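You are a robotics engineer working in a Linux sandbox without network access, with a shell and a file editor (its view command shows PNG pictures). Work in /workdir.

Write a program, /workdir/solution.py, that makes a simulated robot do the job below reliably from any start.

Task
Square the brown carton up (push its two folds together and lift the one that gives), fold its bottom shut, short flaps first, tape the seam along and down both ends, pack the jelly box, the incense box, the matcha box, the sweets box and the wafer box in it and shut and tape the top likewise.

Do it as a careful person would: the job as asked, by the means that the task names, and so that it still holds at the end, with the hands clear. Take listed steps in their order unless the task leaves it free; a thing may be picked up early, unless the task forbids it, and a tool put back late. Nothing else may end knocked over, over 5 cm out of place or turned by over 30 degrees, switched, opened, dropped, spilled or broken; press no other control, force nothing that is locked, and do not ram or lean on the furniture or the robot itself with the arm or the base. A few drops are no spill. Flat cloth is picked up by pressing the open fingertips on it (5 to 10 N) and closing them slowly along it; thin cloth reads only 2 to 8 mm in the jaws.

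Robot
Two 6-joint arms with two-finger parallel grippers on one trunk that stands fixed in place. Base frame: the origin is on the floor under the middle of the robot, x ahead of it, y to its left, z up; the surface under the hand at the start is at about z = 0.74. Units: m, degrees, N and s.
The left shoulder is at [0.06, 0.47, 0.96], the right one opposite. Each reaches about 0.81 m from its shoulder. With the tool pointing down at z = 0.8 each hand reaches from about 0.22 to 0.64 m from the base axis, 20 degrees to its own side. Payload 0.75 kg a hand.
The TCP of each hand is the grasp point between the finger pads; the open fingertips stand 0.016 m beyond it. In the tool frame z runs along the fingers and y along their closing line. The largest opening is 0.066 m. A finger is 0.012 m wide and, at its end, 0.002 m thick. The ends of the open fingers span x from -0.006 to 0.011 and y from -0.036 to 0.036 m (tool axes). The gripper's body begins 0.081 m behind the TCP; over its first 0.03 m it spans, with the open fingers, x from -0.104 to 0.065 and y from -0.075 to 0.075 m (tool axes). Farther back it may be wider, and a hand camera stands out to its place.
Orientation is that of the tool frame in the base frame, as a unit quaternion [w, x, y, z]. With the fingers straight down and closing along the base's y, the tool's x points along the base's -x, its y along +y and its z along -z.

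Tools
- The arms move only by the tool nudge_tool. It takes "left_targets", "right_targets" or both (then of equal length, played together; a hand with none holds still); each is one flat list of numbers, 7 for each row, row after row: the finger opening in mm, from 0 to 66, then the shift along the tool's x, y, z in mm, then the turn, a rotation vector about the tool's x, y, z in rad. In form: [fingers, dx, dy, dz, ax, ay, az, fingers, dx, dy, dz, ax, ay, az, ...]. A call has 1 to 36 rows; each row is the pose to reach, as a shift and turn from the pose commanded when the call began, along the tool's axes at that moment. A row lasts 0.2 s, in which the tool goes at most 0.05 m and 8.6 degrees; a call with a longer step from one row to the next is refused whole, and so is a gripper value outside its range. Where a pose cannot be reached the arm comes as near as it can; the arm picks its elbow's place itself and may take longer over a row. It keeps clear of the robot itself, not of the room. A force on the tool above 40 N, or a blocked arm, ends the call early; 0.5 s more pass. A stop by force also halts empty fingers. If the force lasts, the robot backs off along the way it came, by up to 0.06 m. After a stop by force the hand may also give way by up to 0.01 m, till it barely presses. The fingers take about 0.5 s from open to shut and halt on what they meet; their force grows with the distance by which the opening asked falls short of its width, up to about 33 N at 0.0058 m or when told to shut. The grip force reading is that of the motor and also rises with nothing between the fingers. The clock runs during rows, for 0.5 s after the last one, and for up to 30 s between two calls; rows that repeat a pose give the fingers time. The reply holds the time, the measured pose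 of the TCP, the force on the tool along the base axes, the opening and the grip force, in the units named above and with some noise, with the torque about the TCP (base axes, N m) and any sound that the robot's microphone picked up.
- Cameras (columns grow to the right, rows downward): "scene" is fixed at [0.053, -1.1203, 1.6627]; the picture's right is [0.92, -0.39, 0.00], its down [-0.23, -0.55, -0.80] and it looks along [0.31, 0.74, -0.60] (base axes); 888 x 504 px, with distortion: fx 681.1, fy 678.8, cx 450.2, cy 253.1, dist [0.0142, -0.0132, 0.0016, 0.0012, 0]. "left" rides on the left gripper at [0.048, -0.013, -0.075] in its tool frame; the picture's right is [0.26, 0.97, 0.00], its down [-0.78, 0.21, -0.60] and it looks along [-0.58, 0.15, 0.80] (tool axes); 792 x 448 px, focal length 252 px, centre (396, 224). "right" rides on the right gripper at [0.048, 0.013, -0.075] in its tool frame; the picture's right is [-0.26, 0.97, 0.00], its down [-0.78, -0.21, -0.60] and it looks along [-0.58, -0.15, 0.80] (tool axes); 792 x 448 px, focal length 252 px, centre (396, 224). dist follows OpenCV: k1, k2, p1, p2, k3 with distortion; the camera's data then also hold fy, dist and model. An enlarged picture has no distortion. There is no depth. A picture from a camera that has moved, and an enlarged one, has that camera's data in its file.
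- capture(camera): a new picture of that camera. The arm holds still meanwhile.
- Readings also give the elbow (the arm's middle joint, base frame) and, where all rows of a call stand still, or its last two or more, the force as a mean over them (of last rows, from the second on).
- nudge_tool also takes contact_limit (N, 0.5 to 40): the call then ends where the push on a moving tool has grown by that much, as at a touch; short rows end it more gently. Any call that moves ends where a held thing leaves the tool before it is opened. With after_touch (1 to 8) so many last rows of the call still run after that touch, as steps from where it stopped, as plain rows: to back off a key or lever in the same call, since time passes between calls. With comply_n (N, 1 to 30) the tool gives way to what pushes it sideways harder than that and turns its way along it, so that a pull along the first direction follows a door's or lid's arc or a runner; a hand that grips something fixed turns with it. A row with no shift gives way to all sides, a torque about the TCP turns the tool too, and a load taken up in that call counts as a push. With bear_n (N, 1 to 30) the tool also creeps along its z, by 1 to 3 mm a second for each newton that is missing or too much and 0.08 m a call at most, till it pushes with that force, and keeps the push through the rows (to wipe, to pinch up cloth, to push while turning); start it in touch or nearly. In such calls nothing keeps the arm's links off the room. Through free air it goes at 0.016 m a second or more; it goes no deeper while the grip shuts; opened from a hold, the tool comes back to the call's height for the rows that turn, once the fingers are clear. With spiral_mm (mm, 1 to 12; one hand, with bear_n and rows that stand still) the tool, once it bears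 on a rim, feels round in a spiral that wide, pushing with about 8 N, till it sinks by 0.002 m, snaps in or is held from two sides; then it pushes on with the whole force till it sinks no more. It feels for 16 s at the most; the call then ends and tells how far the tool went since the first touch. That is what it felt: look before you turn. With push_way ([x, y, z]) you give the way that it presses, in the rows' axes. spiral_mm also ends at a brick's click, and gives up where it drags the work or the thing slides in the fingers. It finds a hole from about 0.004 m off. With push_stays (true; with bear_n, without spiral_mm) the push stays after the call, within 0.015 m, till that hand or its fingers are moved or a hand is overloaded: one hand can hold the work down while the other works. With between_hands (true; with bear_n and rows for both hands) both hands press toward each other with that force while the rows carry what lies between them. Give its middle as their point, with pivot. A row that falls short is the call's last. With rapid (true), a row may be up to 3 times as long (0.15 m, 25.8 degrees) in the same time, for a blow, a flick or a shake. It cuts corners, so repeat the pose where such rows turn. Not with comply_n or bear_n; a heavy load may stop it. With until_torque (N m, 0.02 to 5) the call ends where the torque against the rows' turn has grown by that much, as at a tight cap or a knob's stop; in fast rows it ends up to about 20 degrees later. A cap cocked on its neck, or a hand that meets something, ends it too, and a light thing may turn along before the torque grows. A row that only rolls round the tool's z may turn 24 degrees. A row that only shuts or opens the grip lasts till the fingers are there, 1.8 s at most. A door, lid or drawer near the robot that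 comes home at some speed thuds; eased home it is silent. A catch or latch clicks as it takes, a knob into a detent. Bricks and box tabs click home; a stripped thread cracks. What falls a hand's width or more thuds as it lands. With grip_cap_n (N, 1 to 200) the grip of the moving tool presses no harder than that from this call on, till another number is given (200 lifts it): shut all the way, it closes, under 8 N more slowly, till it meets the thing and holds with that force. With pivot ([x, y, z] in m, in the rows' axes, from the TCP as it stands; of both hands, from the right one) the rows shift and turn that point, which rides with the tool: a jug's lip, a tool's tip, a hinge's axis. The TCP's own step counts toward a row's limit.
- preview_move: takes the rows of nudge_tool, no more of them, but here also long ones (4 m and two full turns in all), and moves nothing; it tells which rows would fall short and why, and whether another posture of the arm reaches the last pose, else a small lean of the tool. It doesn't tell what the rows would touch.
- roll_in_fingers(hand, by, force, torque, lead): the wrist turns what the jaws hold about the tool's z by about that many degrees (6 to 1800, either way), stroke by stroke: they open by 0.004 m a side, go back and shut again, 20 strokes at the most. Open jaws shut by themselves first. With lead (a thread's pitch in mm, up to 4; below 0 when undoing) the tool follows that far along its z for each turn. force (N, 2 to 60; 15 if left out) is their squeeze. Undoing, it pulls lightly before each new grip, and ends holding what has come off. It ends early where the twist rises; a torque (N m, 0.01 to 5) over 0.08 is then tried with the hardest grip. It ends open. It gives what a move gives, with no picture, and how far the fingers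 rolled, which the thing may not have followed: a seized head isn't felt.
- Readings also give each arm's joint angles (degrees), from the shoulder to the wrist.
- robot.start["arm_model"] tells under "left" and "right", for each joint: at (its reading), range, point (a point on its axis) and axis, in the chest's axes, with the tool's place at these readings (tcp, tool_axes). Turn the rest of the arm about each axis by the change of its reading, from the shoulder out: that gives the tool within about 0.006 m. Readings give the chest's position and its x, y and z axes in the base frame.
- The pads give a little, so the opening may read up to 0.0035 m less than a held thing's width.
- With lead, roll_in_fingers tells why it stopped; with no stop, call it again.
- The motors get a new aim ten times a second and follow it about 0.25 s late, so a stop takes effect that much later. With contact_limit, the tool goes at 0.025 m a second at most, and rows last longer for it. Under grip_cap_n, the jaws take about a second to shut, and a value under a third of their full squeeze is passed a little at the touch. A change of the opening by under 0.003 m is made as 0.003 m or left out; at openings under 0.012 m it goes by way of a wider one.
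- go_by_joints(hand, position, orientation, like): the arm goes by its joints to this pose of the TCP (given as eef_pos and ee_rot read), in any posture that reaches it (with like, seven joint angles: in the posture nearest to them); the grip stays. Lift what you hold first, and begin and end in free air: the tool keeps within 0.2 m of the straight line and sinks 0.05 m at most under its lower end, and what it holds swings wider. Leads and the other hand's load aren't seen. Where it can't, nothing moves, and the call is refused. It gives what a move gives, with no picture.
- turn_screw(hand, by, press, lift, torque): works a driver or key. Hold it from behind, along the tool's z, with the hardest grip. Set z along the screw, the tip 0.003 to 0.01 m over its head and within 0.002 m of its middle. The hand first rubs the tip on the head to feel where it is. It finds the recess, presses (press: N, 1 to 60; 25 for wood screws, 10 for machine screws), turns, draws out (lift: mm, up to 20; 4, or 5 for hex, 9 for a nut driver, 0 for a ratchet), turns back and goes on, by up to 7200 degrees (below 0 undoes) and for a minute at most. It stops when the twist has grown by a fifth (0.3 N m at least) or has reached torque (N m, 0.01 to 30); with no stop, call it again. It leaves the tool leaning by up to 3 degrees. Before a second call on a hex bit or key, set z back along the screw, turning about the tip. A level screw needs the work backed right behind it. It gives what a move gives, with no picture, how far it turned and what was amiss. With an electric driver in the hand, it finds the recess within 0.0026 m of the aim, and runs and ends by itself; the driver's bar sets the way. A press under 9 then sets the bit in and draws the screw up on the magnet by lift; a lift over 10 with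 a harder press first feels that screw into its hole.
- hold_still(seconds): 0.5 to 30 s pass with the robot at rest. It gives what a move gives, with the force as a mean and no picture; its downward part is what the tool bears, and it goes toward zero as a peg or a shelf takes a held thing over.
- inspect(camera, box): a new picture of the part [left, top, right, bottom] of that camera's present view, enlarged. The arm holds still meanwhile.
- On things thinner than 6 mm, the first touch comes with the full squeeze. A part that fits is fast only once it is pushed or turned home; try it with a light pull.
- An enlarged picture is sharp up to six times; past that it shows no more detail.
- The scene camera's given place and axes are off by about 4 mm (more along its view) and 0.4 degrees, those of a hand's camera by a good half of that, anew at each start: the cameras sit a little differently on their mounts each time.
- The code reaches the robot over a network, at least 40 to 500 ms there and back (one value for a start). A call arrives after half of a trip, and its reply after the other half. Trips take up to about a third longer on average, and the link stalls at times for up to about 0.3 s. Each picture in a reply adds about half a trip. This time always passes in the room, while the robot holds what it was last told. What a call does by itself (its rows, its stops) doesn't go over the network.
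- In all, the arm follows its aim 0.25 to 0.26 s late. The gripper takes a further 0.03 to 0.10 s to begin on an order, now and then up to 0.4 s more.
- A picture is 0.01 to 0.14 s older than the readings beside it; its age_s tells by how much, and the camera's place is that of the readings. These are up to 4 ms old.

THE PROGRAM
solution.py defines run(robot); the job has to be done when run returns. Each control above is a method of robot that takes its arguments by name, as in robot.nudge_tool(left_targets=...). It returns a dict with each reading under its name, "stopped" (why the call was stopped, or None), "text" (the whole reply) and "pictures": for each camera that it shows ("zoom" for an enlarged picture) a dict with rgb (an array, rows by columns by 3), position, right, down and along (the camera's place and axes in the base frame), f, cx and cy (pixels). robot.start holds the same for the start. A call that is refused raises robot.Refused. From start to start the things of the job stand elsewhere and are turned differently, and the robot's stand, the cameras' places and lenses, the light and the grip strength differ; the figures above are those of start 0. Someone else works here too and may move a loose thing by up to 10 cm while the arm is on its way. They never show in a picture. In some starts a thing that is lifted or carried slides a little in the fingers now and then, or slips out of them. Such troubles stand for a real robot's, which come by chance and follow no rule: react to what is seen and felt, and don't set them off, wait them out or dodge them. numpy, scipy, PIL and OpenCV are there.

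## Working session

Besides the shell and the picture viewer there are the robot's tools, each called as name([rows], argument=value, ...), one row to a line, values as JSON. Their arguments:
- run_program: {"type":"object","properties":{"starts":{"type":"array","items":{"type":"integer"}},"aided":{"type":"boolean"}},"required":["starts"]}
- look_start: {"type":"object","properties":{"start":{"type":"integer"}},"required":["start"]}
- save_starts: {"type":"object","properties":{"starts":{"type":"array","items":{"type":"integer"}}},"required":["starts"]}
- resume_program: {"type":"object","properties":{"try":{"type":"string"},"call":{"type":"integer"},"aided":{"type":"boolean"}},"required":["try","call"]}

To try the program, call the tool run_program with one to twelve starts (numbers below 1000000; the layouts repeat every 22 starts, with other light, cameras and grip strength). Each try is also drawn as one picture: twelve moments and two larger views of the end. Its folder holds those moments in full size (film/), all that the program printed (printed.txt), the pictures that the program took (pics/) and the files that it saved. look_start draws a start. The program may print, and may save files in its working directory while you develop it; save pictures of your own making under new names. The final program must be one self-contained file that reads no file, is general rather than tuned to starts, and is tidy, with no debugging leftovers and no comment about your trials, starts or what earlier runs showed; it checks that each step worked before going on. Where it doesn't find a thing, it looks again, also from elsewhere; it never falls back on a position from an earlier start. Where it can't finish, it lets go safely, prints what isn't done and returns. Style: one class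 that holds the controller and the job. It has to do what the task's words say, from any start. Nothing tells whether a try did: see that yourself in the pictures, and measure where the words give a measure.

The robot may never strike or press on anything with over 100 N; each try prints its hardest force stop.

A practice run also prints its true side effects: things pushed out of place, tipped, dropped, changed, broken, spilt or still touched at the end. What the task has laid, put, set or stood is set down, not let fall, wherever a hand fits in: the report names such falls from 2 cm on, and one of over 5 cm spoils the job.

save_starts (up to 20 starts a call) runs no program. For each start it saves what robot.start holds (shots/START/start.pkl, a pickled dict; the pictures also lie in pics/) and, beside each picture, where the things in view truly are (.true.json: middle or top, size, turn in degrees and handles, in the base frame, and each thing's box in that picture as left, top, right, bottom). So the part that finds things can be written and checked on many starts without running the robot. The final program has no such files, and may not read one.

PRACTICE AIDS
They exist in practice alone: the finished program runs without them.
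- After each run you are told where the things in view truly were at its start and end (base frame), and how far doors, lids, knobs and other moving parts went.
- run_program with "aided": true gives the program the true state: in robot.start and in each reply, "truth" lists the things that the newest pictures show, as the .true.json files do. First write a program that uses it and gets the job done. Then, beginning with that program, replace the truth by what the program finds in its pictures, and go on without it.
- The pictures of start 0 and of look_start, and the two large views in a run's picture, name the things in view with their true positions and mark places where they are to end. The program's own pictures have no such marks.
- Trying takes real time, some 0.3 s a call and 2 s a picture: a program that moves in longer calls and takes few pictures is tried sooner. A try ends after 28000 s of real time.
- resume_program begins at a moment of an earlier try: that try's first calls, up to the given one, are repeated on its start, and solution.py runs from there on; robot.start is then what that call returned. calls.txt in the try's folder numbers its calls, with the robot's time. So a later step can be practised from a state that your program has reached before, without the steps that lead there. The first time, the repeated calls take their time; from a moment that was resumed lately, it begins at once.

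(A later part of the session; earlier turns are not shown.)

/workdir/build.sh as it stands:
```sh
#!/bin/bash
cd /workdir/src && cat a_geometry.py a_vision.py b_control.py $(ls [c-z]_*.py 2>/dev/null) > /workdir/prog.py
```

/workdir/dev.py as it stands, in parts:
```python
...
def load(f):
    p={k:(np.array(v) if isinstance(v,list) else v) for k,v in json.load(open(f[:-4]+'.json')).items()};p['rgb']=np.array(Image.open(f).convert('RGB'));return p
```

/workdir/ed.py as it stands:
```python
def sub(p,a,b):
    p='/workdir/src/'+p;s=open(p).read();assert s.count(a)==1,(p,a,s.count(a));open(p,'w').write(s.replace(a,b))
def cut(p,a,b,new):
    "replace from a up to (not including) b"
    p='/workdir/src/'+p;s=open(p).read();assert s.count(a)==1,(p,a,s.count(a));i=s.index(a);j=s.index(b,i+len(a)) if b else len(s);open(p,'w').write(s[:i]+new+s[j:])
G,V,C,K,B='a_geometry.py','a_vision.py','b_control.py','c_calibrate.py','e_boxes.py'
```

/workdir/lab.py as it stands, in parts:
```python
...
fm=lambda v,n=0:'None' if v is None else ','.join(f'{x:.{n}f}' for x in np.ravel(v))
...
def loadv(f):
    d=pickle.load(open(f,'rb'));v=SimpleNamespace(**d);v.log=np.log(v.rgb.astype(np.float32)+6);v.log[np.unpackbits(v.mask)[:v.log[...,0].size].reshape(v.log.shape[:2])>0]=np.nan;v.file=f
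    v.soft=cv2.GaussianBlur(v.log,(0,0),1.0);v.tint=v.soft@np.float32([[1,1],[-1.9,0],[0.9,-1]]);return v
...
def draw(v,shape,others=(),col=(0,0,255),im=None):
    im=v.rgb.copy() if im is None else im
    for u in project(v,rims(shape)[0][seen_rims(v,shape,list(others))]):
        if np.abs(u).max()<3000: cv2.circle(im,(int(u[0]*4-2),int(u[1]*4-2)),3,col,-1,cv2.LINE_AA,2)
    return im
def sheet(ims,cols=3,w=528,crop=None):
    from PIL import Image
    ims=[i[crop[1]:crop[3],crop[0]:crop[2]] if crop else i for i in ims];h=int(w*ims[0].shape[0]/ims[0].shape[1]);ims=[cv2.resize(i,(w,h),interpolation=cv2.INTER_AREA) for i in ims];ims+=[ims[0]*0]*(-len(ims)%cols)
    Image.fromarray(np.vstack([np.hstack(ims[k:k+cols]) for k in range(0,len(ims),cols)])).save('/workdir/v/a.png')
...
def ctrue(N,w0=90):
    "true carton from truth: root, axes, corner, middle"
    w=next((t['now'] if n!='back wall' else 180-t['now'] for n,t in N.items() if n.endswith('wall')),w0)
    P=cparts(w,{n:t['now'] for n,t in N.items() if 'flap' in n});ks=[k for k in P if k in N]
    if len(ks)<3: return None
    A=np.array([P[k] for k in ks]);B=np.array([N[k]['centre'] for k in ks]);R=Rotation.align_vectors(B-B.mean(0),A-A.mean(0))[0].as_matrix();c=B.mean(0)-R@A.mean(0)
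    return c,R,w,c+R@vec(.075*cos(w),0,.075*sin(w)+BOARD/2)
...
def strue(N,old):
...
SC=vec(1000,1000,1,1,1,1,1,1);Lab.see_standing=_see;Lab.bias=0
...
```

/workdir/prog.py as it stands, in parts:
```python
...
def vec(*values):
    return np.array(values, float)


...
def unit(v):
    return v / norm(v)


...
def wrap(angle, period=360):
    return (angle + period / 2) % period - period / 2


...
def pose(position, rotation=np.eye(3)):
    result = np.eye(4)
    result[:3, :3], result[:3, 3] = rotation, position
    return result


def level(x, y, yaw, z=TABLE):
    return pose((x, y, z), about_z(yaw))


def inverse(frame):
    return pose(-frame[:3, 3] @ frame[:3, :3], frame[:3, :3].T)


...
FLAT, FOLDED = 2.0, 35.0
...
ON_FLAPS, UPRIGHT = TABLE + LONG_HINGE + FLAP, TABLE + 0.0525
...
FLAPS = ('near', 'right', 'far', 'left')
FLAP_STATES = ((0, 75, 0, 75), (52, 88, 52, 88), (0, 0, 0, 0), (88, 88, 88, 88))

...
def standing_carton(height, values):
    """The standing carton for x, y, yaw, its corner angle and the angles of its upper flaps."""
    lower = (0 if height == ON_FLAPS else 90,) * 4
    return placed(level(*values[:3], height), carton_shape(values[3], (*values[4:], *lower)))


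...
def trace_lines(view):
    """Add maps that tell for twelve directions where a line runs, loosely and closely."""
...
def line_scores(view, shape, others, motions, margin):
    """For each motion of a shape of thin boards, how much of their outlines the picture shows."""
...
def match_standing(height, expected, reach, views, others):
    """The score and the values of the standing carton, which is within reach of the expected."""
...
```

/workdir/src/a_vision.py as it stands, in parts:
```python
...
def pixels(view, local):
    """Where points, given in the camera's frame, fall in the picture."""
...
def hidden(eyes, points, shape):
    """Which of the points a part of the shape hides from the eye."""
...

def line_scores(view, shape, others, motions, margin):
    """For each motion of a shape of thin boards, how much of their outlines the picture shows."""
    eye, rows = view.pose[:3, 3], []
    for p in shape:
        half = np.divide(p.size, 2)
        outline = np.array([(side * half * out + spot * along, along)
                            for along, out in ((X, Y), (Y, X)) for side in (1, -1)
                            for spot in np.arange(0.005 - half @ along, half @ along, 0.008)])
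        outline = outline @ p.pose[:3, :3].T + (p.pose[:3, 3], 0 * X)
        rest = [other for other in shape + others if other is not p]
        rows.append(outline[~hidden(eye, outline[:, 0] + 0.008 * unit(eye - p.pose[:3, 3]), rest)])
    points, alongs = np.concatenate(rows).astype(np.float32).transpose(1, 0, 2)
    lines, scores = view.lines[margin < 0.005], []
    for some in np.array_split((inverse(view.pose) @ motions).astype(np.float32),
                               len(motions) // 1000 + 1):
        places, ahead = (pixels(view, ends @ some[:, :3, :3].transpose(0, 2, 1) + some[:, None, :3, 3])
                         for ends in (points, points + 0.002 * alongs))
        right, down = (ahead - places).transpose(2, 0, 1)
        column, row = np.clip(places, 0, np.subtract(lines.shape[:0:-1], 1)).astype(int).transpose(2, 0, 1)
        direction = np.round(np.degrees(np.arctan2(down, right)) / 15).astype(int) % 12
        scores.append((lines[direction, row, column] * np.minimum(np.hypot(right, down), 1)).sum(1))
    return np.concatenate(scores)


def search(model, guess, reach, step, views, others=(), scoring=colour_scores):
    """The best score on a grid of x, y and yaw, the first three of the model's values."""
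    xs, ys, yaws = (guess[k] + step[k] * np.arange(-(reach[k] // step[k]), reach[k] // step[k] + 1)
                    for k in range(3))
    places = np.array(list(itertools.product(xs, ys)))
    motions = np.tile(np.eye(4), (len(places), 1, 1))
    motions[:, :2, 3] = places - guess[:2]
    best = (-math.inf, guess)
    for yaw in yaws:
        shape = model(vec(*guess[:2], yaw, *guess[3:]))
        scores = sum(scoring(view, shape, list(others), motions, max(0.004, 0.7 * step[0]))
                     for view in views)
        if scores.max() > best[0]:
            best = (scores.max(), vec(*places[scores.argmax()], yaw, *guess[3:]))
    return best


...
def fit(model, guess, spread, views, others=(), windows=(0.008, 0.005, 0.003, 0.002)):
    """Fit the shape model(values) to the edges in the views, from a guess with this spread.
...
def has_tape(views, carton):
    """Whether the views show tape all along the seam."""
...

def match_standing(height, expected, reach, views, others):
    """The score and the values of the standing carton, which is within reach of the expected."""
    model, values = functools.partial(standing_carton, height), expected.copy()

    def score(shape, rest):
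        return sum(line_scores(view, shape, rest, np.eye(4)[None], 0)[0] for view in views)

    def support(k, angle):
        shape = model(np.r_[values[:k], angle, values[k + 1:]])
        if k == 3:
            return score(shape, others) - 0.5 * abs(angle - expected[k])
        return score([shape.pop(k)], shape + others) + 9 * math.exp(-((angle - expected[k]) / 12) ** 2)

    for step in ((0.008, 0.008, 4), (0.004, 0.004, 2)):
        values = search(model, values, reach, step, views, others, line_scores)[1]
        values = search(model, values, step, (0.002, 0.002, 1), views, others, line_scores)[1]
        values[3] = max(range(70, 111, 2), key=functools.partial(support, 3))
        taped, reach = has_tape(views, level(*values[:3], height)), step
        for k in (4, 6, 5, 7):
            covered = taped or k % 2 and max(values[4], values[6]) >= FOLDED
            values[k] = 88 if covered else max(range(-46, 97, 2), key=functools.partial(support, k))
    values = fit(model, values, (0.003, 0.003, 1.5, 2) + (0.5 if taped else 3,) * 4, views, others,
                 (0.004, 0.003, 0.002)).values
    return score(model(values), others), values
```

```bash
cd /workdir && cut -c1-190 runs/089_start9/log.txt | head -60; cat nf.py | head -30; cat src/z_job.py
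```

```text
#262 true 350,-39,-87,88,-1,78,0,77 err 6,1,-0,1,1,0,-1,2 score 428  
#274 wedge_short_flaps mid 350,-38,866 yaw 92.6 -v tilt 0 w 89 lb=95 rb=93
 275 l tip -84,-77,109 F -6,-4,-0 o2 r tip 0,34,33 F -2,2,5 o61 | mid 350,-38,867 yaw 92.8 -v tilt 0 w 89 lb=95 rb=94
 276 l tip -85,-66,108 F -8,-9,0 o3 r tip -0,34,33 F -3,1,4 o61 | mid 349,-38,867 yaw 92.6 -v tilt 0 w 89 bb=11 lb=96 rb=94
 277 l tip -84,-54,104 F -7,-10,3 o3 r tip 1,35,33 F -2,1,5 o61 | mid 350,-38,867 yaw 92.6 -v tilt 0 w 88 bb=23 lb=96 rb=95
 278 l tip -85,-42,98 F -7,-11,2 o3 r tip 1,35,32 F -2,1,3 o61 | mid 350,-38,867 yaw 92.6 -v tilt 0 w 88 bb=36 lb=96 rb=95
 279 l tip -85,-34,92 F -6,-11,1 o3 r tip 1,35,32 F -1,1,3 o62 | mid 350,-38,867 yaw 92.4 -v tilt 0 w 88 bb=46 lb=96 rb=95
 280 l tip -85,-35,91 F -6,-10,2 o34 r tip 1,35,32 F 3,-3,2 o62 | mid 351,-39,867 yaw 92.3 -v tilt 0 w 88 bb=33 lb=97 rb=96
 281 l tip -84,-26,90 F 5,7,2 o35 r tip 2,36,31 F 4,-2,1 o62 | mid 351,-39,866 yaw 92.4 -v tilt 0 w 88 bb=37 lb=97 rb=96
 282 l tip -82,-17,90 F 5,7,4 o35 r tip 3,37,31 F 5,-1,1 o62 | mid 353,-40,866 yaw 92.3 -v tilt 0 w 89 bb=48 lb=97 rb=96
 283 l tip -82,-3,78 F 7,8,2 o34 r tip 3,38,31 F 4,-1,2 o62 | mid 353,-41,866 yaw 92.1 -v tilt 0 w 89 bb=75 lb=97 rb=96
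 284 l tip -81,1,63 F 3,1,16 o34 r tip 3,38,31 F 4,-2,2 o62 | mid 353,-41,866 yaw 92.2 -v tilt 0 w 89 bb=91 lb=97 rb=96
 285 l tip -83,-14,61 F 6,9,7 o12 r tip 3,37,31 F 5,-2,1 o62 | mid 353,-41,866 yaw 92.2 -v tilt 0 w 89 bb=91 lb=97 rb=96
 286 l tip -83,-14,61 F 5,8,7 o12 r tip 2,35,30 F 1,-0,2 o30 | mid 353,-41,866 yaw 92.2 -v tilt 0 w 89 bb=90 lb=90 rb=90
   low score 45
   low score 45
   low score 82
#296 true 304,-61,-103,88,51,85,1,89 err 0,0,0,-1,35,-50,83,1 score 134  
[shut call 296 t=841]
The carton is packed and taped.
from lab import *
def dense(hull):
    from scipy.spatial import ConvexHull
    h=ConvexHull(hull,qhull_options='QJ');w=np.array([(a,b,12-a-b) for a in range(13) for b in range(13-a)])/12
    return np.concatenate([w@hull[t] for t in h.simplices])
def gap(ql,qr):
    A=[apply(links('left',ql)[2],dense(h)) for h in hand_hulls('left',0.0)];B=[apply(links('right',qr)[2],dense(h)) for h in hand_hulls('right',.05)]
    return min((cKDTree(b).query(a)[0].min(),i,j) for i,a in enumerate(A) for j,b in enumerate(B))

S=[Lab(None,st) for st in('078_start3:stand','078_start2:stand')];R=[]
for along,turn,tilt,roll in itertools.product((-.072,-.082),(-45,-60,-75),(32,37),(0,25,50,-25,-50)):
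    o=[]
    for s,height in itertools.product(S,(ON_FLAPS,UPRIGHT)):
        s.note_standing(height,vec(*BENCH[height],90,0,70,0,70));qr=s.entry('right',[s.wedge_tool(-.02)])[1]
        arc=[s.at_flap('near',a,leaning(about_z(turn)@-Y,tilt)@about_z(roll),.058,.008,along) for a in(0,30,65,105)];e,q=s.entry('left',arc)
        if q is None: o.append((0,0));continue
        ql=s.trace('left',q,filled(arc))[-1];o.append((gap(s.command_for('left',ql,0),s.command_for('right',qr,0))[0]*1000,e))
    R.append((np.min(o,0),along,turn,tilt,roll))
for r in sorted(R,key=lambda r:-r[0][0])[:22]: print(fm(r[0]),r[1:])

    # ------------------------------------------------------------ the job

    def stages(self):
        return [('finding the carton', self.survey),
                ('finding the boxes and the tape gun', self.find_things),
                ('setting the boxes aside', self.park_boxes),
                ('squaring the carton up', self.set_up_carton),
                ('folding the bottom shut', self.shut_end),
                ('taping the bottom', self.tape_end),
                ('turning the carton over', self.turn_over),
                ('packing the boxes', self.pack),
                ('folding the top shut', self.shut_end),
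                ('taping the top', self.tape_end)]

    def clear_away(self):
        """Put the gun back, and take the empty hands away from the table."""
        with contextlib.suppress(RuntimeError, TimeoutError):
            self.stow_gun()
        for hand in HANDS:
            with contextlib.suppress(RuntimeError):
                if self.arms[hand].load:
                    self.let_go(hand)
                self.go_home(hand)

    def work(self):
        """Go through the stages, each at most three times, and tell what is left undone."""
        stages, failures = self.stages(), 0
        while stages and failures < 3:
            try:
                stages[0][1]()
                stages, failures = stages[1:], 0
            except RuntimeError as trouble:
                self.recover(trouble)
                failures += 1
            except TimeoutError as trouble:
                self.recover(trouble)
                break
        self.clear_away()
        if stages:
            print('Not done:', ', '.join(title for title, _ in stages))
        else:
            print('The carton is packed and taped.')


def run(robot):
    Packer(robot).work()
```

```bash
cd /workdir && cat > ss.py <<'E'
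"replay see_standing on logged views"
from lab import *
def cases(pats):
    for pat in pats:
      for d in sorted(glob.glob('runs/'+pat)):
        F=sorted(glob.glob(d+'/v*.pkl'));cur=[]
        for f in F:
            t=pickle.load(open(f,'rb'))
            if not t.get('tag'): cur=[];continue
            if cur and (not np.allclose(cur[0][1]['tag']['before'],t['tag']['before']) or t['name']==cur[0][1]['name']): cur=[]
            cur.append((f,t))
            if len(cur)==2: yield [c[0] for c in cur],t;cur=[]
if __name__=='__main__':
    L=list(cases(sys.argv[1:]));print(len(L))
    pickle.dump([c[0] for c in L],open('sscases.pkl','wb'))
    for fs,t in L:
        N={k:t['truth'][k] for k in t['now']};tr=strue(N,t['tag']['before']);print(fs[1][5:-9],'ON' if t['tag']['height']==ON_FLAPS else 'UP',fm(t['tag']['before']*SC),'|',fm(None if tr is None else tr*SC))
E
python3 ss.py '089*' '088*' '087*' | cut -c1-130; grep -n "def carton_views" -A14 src/*.py
```

```text
54
089_start9/v0262_ ON 356,-37,-89,88,1,74,-1,74 | 350,-39,-87,88,-1,78,0,77
089_start9/v0296_ ON 356,-38,-88,89,52,88,52,88 | 304,-61,-103,88,51,85,1,89
088_start9/v0262_ ON 356,-37,-89,88,1,74,-1,74 | 351,-38,-88,88,-1,78,0,76
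087_start10/v0239_ ON 360,-40,-90,90,0,0,0,0 | 352,-41,-88,87,-1,0,0,-0
087_start10/v0249_ ON 354,-40,-88,87,1,74,-1,74 | 353,-43,-86,87,-1,78,-0,77
087_start10/v0274_ ON 355,-42,-86,87,52,88,52,88 | 346,-44,-100,90,53,87,52,87
087_start10/v0285_ ON 385,-140,-40,90,54,87,51,89 | 384,-142,-39,88,52,88,51,88
087_start10/v0324_ ON 384,-140,-39,89,88,88,88,88 | 387,-132,-35,88,90,90,90,90
087_start10/v0338_ ON 370,-130,-90,88,88,88,88,88 | 370,-131,-90,88,90,90,90,90
087_start10/v0352_ UP 371,-129,-90,90,0,0,0,0 | 371,-130,-92,92,1,0,-1,-0
087_start10/v0362_ UP 353,-2,-90,92,1,0,-0,0 | 353,-3,-89,92,1,0,-1,-0
087_start10/v0371_ UP 355,-2,-89,92,-30,1,-30,-1 | 352,-6,-91,92,-32,0,-32,-0
087_start10/v0578_ UP 354,-5,-91,92,-30,74,-31,74 | 351,-6,-92,92,-32,77,-32,67
087_start10/v0604_ UP 353,-6,-92,92,52,88,52,88 | 353,-5,-92,92,53,88,52,88
087_start10/v0615_ UP 385,-140,-40,92,53,89,51,89 | 385,-143,-40,92,53,88,52,88
087_start10/v0654_ UP 385,-141,-40,92,88,88,88,88 | 386,-137,-39,92,90,90,90,90
087_start13/v0259_ ON 360,-40,-90,90,0,0,0,0 | 350,-34,-90,88,-0,0,0,-0
087_start13/v0269_ ON 356,-38,-90,88,0,74,0,74 | 349,-35,-89,88,0,68,0,78
087_start13/v0295_ ON 356,-41,-89,88,52,88,52,88 | None
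087_start13/v0299_ ON 356,-41,-89,88,52,88,52,88 | None
087_start13/v0315_ ON 356,-41,-89,88,52,88,52,88 | 246,-60,-90,87,-2,67,-1,77
087_start13/v0319_ ON 356,-41,-89,88,52,88,52,88 | 246,-60,-90,87,-2,67,-1,77
087_start13/v0325_ ON 356,-41,-89,88,52,88,52,88 | 246,-60,-90,87,-2,67,-1,77
087_start13/v0329_ ON 356,-41,-89,88,52,88,52,88 | 246,-60,-90,87,-2,67,-1,77
087_start13/v0344_ ON 356,-41,-89,88,52,88,52,88 | 283,-57,-88,87,-1,68,-1,77
087_start13/v0353_ ON 288,-63,-89,87,-6,70,1,80 | 283,-57,-88,87,-1,68,-1,77
087_start13/v0363_ ON 385,-140,-40,88,-6,70,1,80 | 383,-136,-38,87,-2,68,-1,76
087_start13/v0400_ ON 386,-142,-39,87,88,88,88,88 | 357,-31,-48,87,-4,66,-2,78
087_start13/v0406_ ON 364,-36,-48,87,-5,68,-2,81 | 357,-31,-48,87,-4,66,-2,78
087_start13/v0412_ ON 363,-36,-48,87,-3,67,-2,77 | 357,-31,-48,87,-4,66,-2,78
087_start13/v0418_ ON 364,-36,-48,87,-5,67,-2,77 | 357,-31,-48,87,-4,66,-2,78
087_start13/v0424_ ON 363,-36,-48,87,-3,67,-3,78 | 357,-31,-48,87,-4,66,-2,78
087_start2/v0206_ ON 360,-40,-90,90,0,0,0,0 | 353,-37,-88,87,-1,0,0,-0
087_start2/v0216_ ON 355,-39,-88,87,1,74,1,74 | 354,-38,-86,88,-1,78,0,78
087_start2/v0241_ ON 356,-40,-86,88,52,88,52,88 | 348,-38,-101,90,53,87,52,87
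087_start2/v0251_ ON 385,-140,-40,89,53,89,51,88 | 384,-138,-38,87,52,89,51,89
087_start2/v0291_ ON 384,-141,-39,87,88,88,88,88 | 382,-129,-36,89,90,90,90,90
087_start2/v0305_ ON 370,-150,-90,90,88,88,88,88 | 371,-148,-89,89,90,90,90,90
087_start2/v0318_ UP 373,-151,-89,90,0,0,0,0 | 378,-150,-89,89,90,90,90,90
087_start2/v0322_ UP 373,-151,-89,90,0,0,0,0 | 378,-151,-89,89,90,90,90,90
087_start2/v0340_ UP 353,-2,-90,90,0,0,0,0 | 358,-6,-83,89,90,90,90,90
087_start2/v0344_ UP 353,-2,-90,90,0,0,0,0 | 358,-6,-83,89,90,90,90,90
087_start2/v0359_ UP 353,-2,-90,90,0,0,0,0 | 353,7,-84,89,90,90,90,90
087_start2/v0363_ UP 353,-2,-90,90,0,0,0,0 | 353,7,-84,89,90,90,90,90
087_start2/v0374_ UP 353,-2,-90,90,-30,0,-30,0 | None
087_start2/v0378_ UP 353,-2,-90,90,-30,0,-30,0 | None
087_start9/v0252_ ON 360,-40,-90,90,0,0,0,0 | 350,-36,-89,88,-1,0,0,-0
087_start9/v0262_ ON 356,-37,-89,88,1,74,-1,74 | 350,-38,-88,88,-1,78,0,76
087_start9/v0286_ ON 356,-37,-88,89,52,88,52,88 | 333,34,-151,88,1,77,1,75
087_start9/v0290_ ON 356,-37,-88,89,52,88,52,88 | 333,34,-151,88,1,77,1,75
087_start9/v0296_ ON 338,33,-150,88,0,79,2,76 | 333,34,-151,88,1,77,1,75
087_start9/v0302_ ON 338,34,-150,88,1,78,0,75 | 333,34,-151,88,1,77,1,75
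087_start9/v0308_ ON 338,33,-150,88,0,78,-1,76 | 333,34,-151,88,1,77,1,75
087_start9/v0314_ ON 338,33,-150,88,-0,78,0,76 | 333,34,-151,88,1,77,1,75
src/f_square.py:8:    def carton_views(self, hands, target, pitch=50, reach=0.38, spread=0.7):
src/f_square.py-9-        return [self.look(hand, target, 42 * SIDE[hand], pitch, reach, spread) for hand in hands]
src/f_square.py-10-
src/f_square.py-11-    def see_lying(self, hands, corners):
src/f_square.py-12-        """Find the lying carton again, and how far it is open."""
src/f_square.py-13-        others = self.obstacles('carton')
src/f_square.py-14-        for reach, spread in (((0.05, 0.05, 20), 0.7), ((0.15, 0.15, 60), 2.0)):
src/f_square.py-15-            views = self.carton_views(hands, lying(*self.lying)[:3, 3], 58, 0.4, spread)
src/f_square.py-16-            options = []
src/f_square.py-17-            for corner in corners:
src/f_square.py-18-                _, guess = search(lying_carton, vec(*self.lying[:3], corner), reach, (0.012, 0.012, 5),
src/f_square.py-19-                                  views, others)
src/f_square.py-20-                options.append(search(lying_carton, guess, (0.012, 0.012, 5), (0.004, 0.004, 1.6),
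src/f_square.py-21-                                      views, others))
src/f_square.py-22-            score, guess = max(options, key=lambda option: option[0])
```

```bash
cd /workdir && cat > t1.py <<'E'
from lab import *
C=pickle.load(open('sscases.pkl','rb'))
ims=[]
for k in (1,20,21,49):
    for f in C[k]: ims.append(loadv(f).rgb)
sheet(ims,2,600)
E
python3 t1.py
```

```text
(no output)
```

View /workdir/v/a.png

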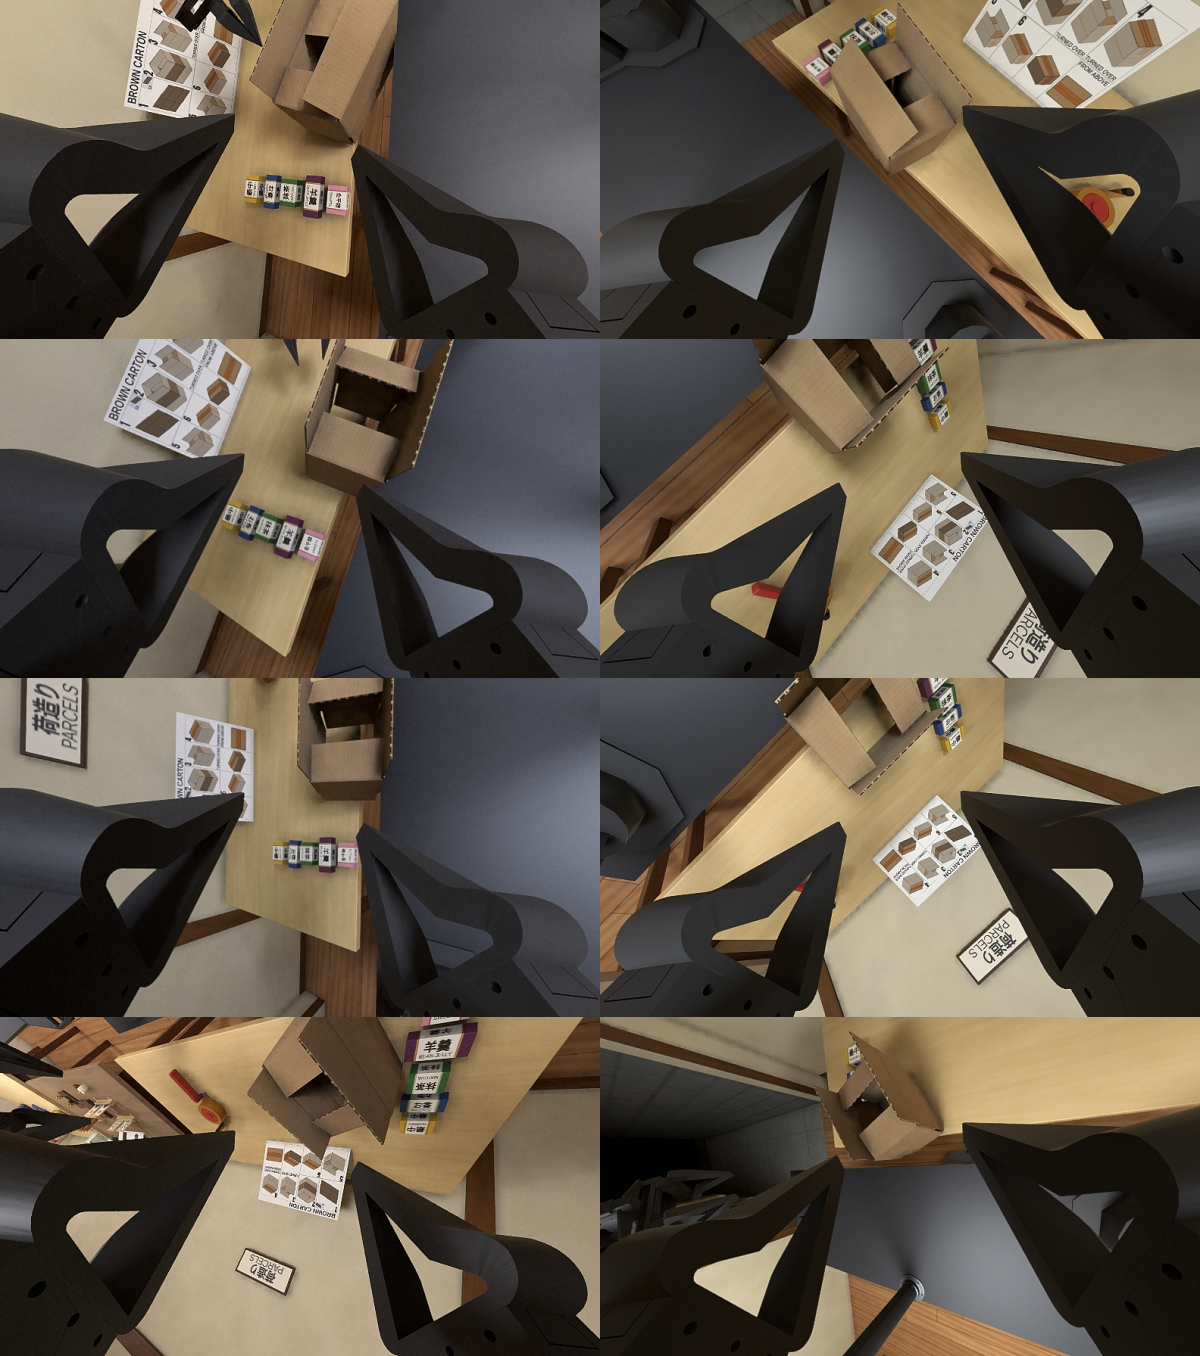

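```bash
cd /workdir && cat > t1.py <<'E'
from lab import *
import prog
C=pickle.load(open('sscases.pkl','rb'))
V=[trace_lines(loadv(f)) for f in C[1]];tag=V[0].tag;o=tag['others']
for h,fl in [(ON_FLAPS,tag['before'][4:])]+[(ON_FLAPS,f) for f in FLAP_STATES]:
    t=time.time();r=prog._ms if hasattr(prog,'_ms') else None
    sc,v=match_standing(h,np.r_[tag['before'][:4],fl],(.12,.12,36),V,o);print(round(sc),fm(v*SC),round(time.time()-t,1))
tr=vec(.304,-.061,-103,88,51,85,1,89)
print(sum(line_scores(v,standing_carton(ON_FLAPS,tr),o,np.eye(4)[None],0)[0] for v in V))
sheet([draw(v,standing_carton(ON_FLAPS,tr)) for v in V],2,792,(200,0,660,220))
E
python3 t1.py
```

```text
45 290,-61,-111,89,10,86,45,83 3.5
93 296,-64,-109,89,10,86,0,82 4.3
45 290,-61,-111,89,10,86,45,83 3.4
82 295,-63,-108,88,11,86,42,82 4.1
134 304,-61,-103,86,87,35,84,89 3.5
163.0222310849306
```

View /workdir/v/a.png

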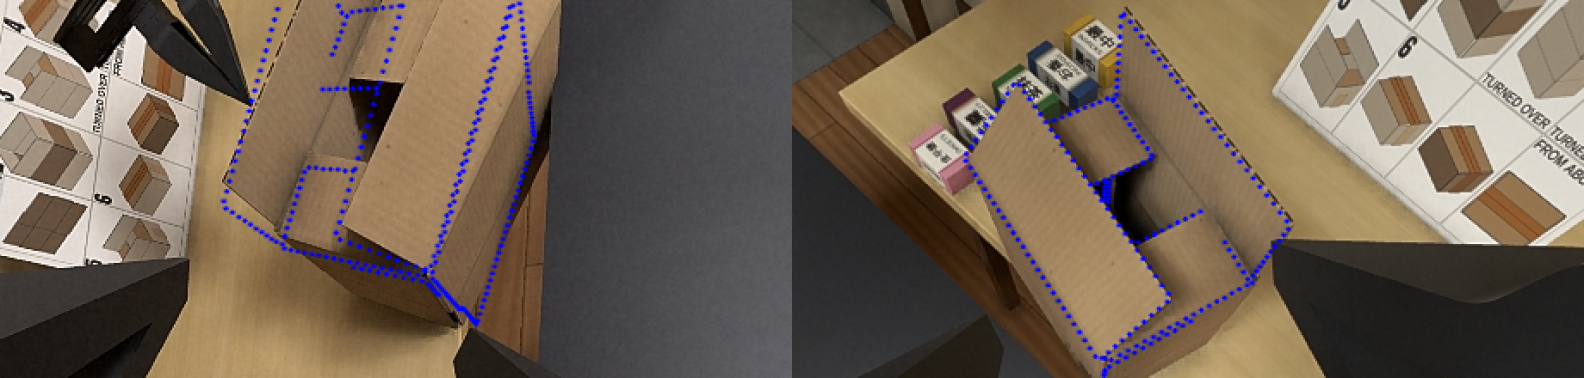

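```bash
cd /workdir && cat > e1.py <<'E'
from ed import *
cut(V,'def line_scores(','def search(','''def board_scores(view, boards, covers, motions, margin):
    """For each motion and each thin board, how much of its outline the picture shows."""
    eye, rows = view.pose[:3, 3], []
    for p in boards:
        half = np.divide(p.size, 2)
        outline = np.array([(side * half * out + spot * along, along)
                            for along, out in ((X, Y), (Y, X)) for side in (1, -1)
                            for spot in np.arange(0.005 - half @ along, half @ along, 0.008)])
        outline = outline @ p.pose[:3, :3].T + (p.pose[:3, 3], 0 * X)
        rest = [other for other in covers if other is not p]
        rows.append(outline[~hidden(eye, outline[:, 0] + 0.008 * unit(eye - p.pose[:3, 3]), rest)])
    points, alongs = np.concatenate(rows).astype(np.float32).transpose(1, 0, 2)
    owners = np.repeat(np.eye(len(rows), dtype=np.float32), list(map(len, rows)), axis=0)
    lines, scores = view.lines[margin < 0.005], []
    for some in np.array_split((inverse(view.pose) @ motions).astype(np.float32),
                               len(motions) // 1000 + 1):
        places, ahead = (pixels(view, ends @ some[:, :3, :3].transpose(0, 2, 1) + some[:, None, :3, 3])
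                         for ends in (points, points + 0.002 * alongs))
        right, down = (ahead - places).transpose(2, 0, 1)
        column, row = np.clip(places, 0, np.subtract(lines.shape[:0:-1], 1)).astype(int).transpose(2, 0, 1)
        direction = np.round(np.degrees(np.arctan2(down, right)) / 15).astype(int) % 12
        scores.append(lines[direction, row, column] * np.minimum(np.hypot(right, down), 1) @ owners)
    return np.concatenate(scores)


def line_scores(view, shape, others, motions=np.eye(4)[None], margin=0):
    return board_scores(view, shape, shape + others, motions, margin).sum(1)


def loose_scores(view, shape, others, motions, margin):
    """Like line_scores for a carton's body, and for the best of several sets of upper flaps."""
    scores = board_scores(view, shape, shape[:12] + others, motions, margin)
    flaps = scores[:, 8:].reshape(len(motions), -1, 4)
    return scores[:, :8].sum(1) + np.maximum(flaps.max(1), 0).sum(1)


''')
cut(V,'def match_standing(','','''def match_standing(height, expected, reach, views, others):
    """The score and the values of the standing carton, which is within reach of the expected."""
    model = functools.partial(standing_carton, height)

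    def any_flaps(values):
        shapes = [model(np.r_[values[:4], flaps]) for flaps in FLAP_STATES]
        return shapes[0][:4] + shapes[0][8:] + [p for shape in shapes for p in shape[4:8]]

    def score(shape, rest):
        return sum(line_scores(view, shape, rest)[0] for view in views)

    def support(k, angle):
        shape = model(np.r_[values[:k], angle, values[k + 1:]])
        if k == 3:
            return score(shape, others) - 0.5 * abs(angle - expected[k])
        return score([shape.pop(k)], shape + others) + 9 * math.exp(-((angle - expected[k]) / 12) ** 2)

    values = search(any_flaps, expected, reach, (0.008, 0.008, 4), views, others, loose_scores)[1]
    for guide, scoring in ((any_flaps, loose_scores), (model, line_scores)):
        values = search(guide, values, (0.008, 0.008, 4), (0.002, 0.002, 1), views, others, scoring)[1]
        taped = has_tape(views, level(*values[:3], height))
        for k in (4, 6, 5, 7):
            covered = taped or k % 2 and min(values[4], values[6]) >= FOLDED
            values[k] = 88 if covered else max(range(-46, 97, 2), key=functools.partial(support, k))
        values[3] = max(range(70, 111, 2), key=functools.partial(support, 3))
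    values = fit(model, values, (0.003, 0.003, 1.5, 2) + (0.5 if taped else 3,) * 4, views, others,
                 (0.004, 0.003, 0.002)).values
    return score(model(values), others), values
''')
sub(G,"FLAP_STATES = ((0, 75, 0, 75), (52, 88, 52, 88), (0, 0, 0, 0), (88, 88, 88, 88))","FLAP_STATES = ((88, 88, 88, 88), (52, 76, 52, 76), (0, 0, 0, 0), (-31, -29, -31, -29))")
E
cp src/a_vision.py a_vision_old.py; python3 e1.py; ./build.sh
cat > t2.py <<'E'
from lab import *
import multiprocessing as mp
C=pickle.load(open('sscases.pkl','rb'))
def one(k):
    V=[trace_lines(loadv(f)) for f in C[k]];tag=V[0].tag;o=tag['others'];v=V[1];N={n:v.truth[n] for n in v.now};tr=strue(N,tag['before'])
    if tr is None: return f'{k} none'
    h=ON_FLAPS if ctrue(N,90)[3][2]>.83 else UPRIGHT;t=time.process_time()
    far=np.abs(tr[:2]-tag['before'][:2]).max()>.12 or abs(tr[2]-tag['before'][2])>36
    sc,x=prog._ms(h,tag['before'],(.2,.2,88) if far else (.12,.12,36),V,o) if hasattr(prog,'_ms') else match_standing(h,tag['before'],(.2,.2,88) if far else (.12,.12,36),V,o)
    S=standing_carton(h,x);r=[]
    for v in V:
        a=line_scores(v,S,o)[0];L=v.lines;v.lines=[(l!=0)*1. for l in L];b=line_scores(v,S,o)[0];v.lines=L;r.append(f'{a:.0f}/{b:.0f}={a/max(b,1):.2f}')
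    e=x-tr;e[2]=wrap(e[2],180)
    return f"{k} {C[k][1][9:-10]} fl {fm(tr[4:])} err {fm(e*SC)} {' '.join(r)} {time.process_time()-t:.0f}s"
if __name__=='__main__':
    with mp.Pool(2) as p:
        for r in p.map(one,list(map(int,sys.argv[1:])) or range(len(C))): print(r)
E
OMP_NUM_THREADS=1 python3 t2.py | grep -v low
```

```text
0 start9/v0262 fl -1,78,0,77 err 6,1,-0,1,1,0,-1,2 226/449=0.50 202/422=0.48 7s
1 start9/v0296 fl 51,85,1,89 err -8,-2,-6,2,-74,0,42,-7 55/397=0.14 5/400=0.01 7s
2 start9/v0262 fl -1,78,0,76 err 6,0,0,1,1,0,-1,2 225/450=0.50 198/420=0.47 7s
3 start10/v0239 fl -1,0,0,-0 err 2,1,0,0,1,2,-1,0 216/388=0.56 283/494=0.57 7s
4 start10/v0249 fl -1,78,-0,77 err 2,1,0,0,1,2,-1,0 210/402=0.52 198/448=0.44 7s
5 start10/v0274 fl 53,87,52,87 err 1,2,0,0,1,-0,-1,2 208/395=0.53 169/406=0.42 7s
6 start10/v0285 fl 52,88,51,88 err 0,2,0,1,1,0,-1,1 203/354=0.57 176/320=0.55 6s
7 start10/v0324 fl 90,90,90,90 err 0,2,0,-0,-2,-2,-2,-2 107/329=0.33 142/410=0.35 6s
8 start10/v0338 fl 90,90,90,90 err 0,1,-0,1,-2,-2,-2,-2 138/419=0.33 137/408=0.34 6s
9 start10/v0352 fl 1,0,-1,-0 err 2,2,0,0,-0,0,1,0 252/448=0.56 232/455=0.51 7s
10 start10/v0362 fl 1,0,-1,-0 err 2,1,0,0,-0,1,0,-1 247/447=0.55 249/467=0.53 7s
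11 start10/v0371 fl -32,0,-32,-0 err 2,1,0,-0,2,1,1,-0 256/487=0.53 255/525=0.49 7s
12 start10/v0578 fl -32,77,-32,67 err 2,1,0,0,-0,1,-2,0 210/440=0.48 219/449=0.49 6s
13 start10/v0604 fl 53,88,52,88 err 1,1,1,-0,0,1,-0,1 173/294=0.59 170/328=0.52 6s
14 start10/v0615 fl 53,88,52,88 err 0,2,-0,0,1,0,-2,2 160/317=0.51 161/274=0.59 6s
15 start10/v0654 fl 90,90,90,90 err -0,2,1,-1,-2,-2,-2,-2 59/305=0.19 134/410=0.33 5s
16 start13/v0259 fl -0,0,0,-0 err 7,-4,-0,0,1,1,0,1 219/384=0.57 304/517=0.59 7s
17 start13/v0269 fl 0,68,0,78 err 7,-6,-0,0,0,1,-0,1 213/426=0.50 206/402=0.51 7s
18 none
19 none
20 start13/v0315 fl -2,67,-1,77 err -7,-4,-0,0,-4,15,21,5 59/419=0.14 28/286=0.10 7s
21 start13/v0319 fl -2,67,-1,77 err -2,-5,0,-2,-16,14,20,7 31/459=0.07 65/283=0.23 7s
22 start13/v0325 fl -2,67,-1,77 err -1,-7,0,1,-26,10,33,-1 15/420=0.04 36/333=0.11 7s
23 start13/v0329 fl -2,67,-1,77 err 5,-6,-1,2,-35,1,42,1 14/406=0.04 40/338=0.12 7s
24 start13/v0344 fl -1,68,-1,77 err 6,-5,-1,-1,-3,2,2,3 208/478=0.44 115/336=0.34 7s
25 start13/v0353 fl -1,68,-1,77 err 5,-4,-1,0,-4,2,2,3 154/457=0.34 162/406=0.40 7s
26 start13/v0363 fl -2,68,-1,76 err 4,-6,-1,0,-0,1,-1,1 249/450=0.55 184/338=0.54 7s
27 start13/v0400 fl -4,66,-2,78 err 7,-4,-0,0,-1,1,-0,3 171/325=0.53 197/380=0.52 7s
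28 start13/v0406 fl -4,66,-2,78 err 6,-4,-0,-0,1,0,-0,-1 220/402=0.55 219/401=0.55 7s
29 start13/v0412 fl -4,66,-2,78 err 6,-5,-0,-0,-1,0,-0,-0 199/374=0.53 194/360=0.54 7s
30 start13/v0418 fl -4,66,-2,78 err 6,-5,-0,-0,1,1,-1,-0 224/415=0.54 217/396=0.55 7s
31 start13/v0424 fl -4,66,-2,78 err 6,-5,-0,-1,1,0,-1,-0 186/363=0.51 217/385=0.56 7s
32 start2/v0206 fl -1,0,0,-0 err 2,-2,0,-0,1,-0,0,-0 208/399=0.52 260/496=0.52 7s
33 start2/v0216 fl -1,78,0,78 err 2,-2,-0,0,1,1,-1,1 219/479=0.46 201/423=0.48 7s
34 start2/v0241 fl 53,87,52,87 err 1,-2,0,-0,0,1,-0,1 208/390=0.53 204/401=0.51 6s
35 start2/v0251 fl 52,89,51,89 err 0,-3,-1,-0,1,1,0,1 198/352=0.56 169/302=0.56 6s
36 start2/v0291 fl 90,90,90,90 err 0,-2,-1,1,-2,-2,-3,-2 93/339=0.27 130/433=0.30 6s
37 start2/v0305 fl 90,90,90,90 err 2,-3,-0,-0,1,-2,4,-2 176/477=0.37 163/420=0.39 6s
38 start2/v0318 fl 90,90,90,90 err 0,-2,-0,0,1,-2,2,-2 130/444=0.29 169/458=0.37 6s
39 start2/v0322 fl 90,90,90,90 err 0,-2,0,-0,-2,-2,2,-2 131/413=0.32 198/441=0.45 6s
40 start2/v0340 fl 90,90,90,90 err 1,-3,0,-0,1,-2,-2,-2 110/440=0.25 178/438=0.41 6s
41 start2/v0344 fl 90,90,90,90 err 0,-2,0,-1,-1,-2,5,-2 138/467=0.30 178/455=0.39 6s
42 start2/v0359 fl 90,90,90,90 err 1,-4,-1,1,-2,-2,3,-2 85/453=0.19 131/426=0.31 6s
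43 start2/v0363 fl 90,90,90,90 err 1,-3,0,-0,3,-2,1,-2 109/512=0.21 126/450=0.28 6s
44 none
45 none
46 start9/v0252 fl -1,0,0,-0 err 6,-0,0,0,2,0,-1,-0 194/335=0.58 275/484=0.57 7s
47 start9/v0262 fl -1,78,0,76 err 6,1,0,1,1,-0,-1,2 226/449=0.50 205/421=0.49 7s
48 start9/v0286 fl 1,77,1,75 err 5,-1,0,0,-1,1,0,1 185/373=0.50 247/469=0.53 29s
49 start9/v0290 fl 1,77,1,75 err 6,-1,0,-0,-1,2,0,1 192/386=0.50 222/465=0.48 30s
50 start9/v0296 fl 1,77,1,75 err 5,-0,0,0,-0,1,-1,0 198/382=0.52 235/442=0.53 7s
51 start9/v0302 fl 1,77,1,75 err 5,-1,0,0,-0,1,-2,1 194/380=0.51 241/486=0.50 7s
52 start9/v0308 fl 1,77,1,75 err 5,-1,0,0,-1,1,-1,1 216/395=0.55 266/488=0.55 7s
53 start9/v0314 fl 1,77,1,75 err 5,-1,0,-0,-1,1,-2,1 207/380=0.54 263/474=0.56 7s
```

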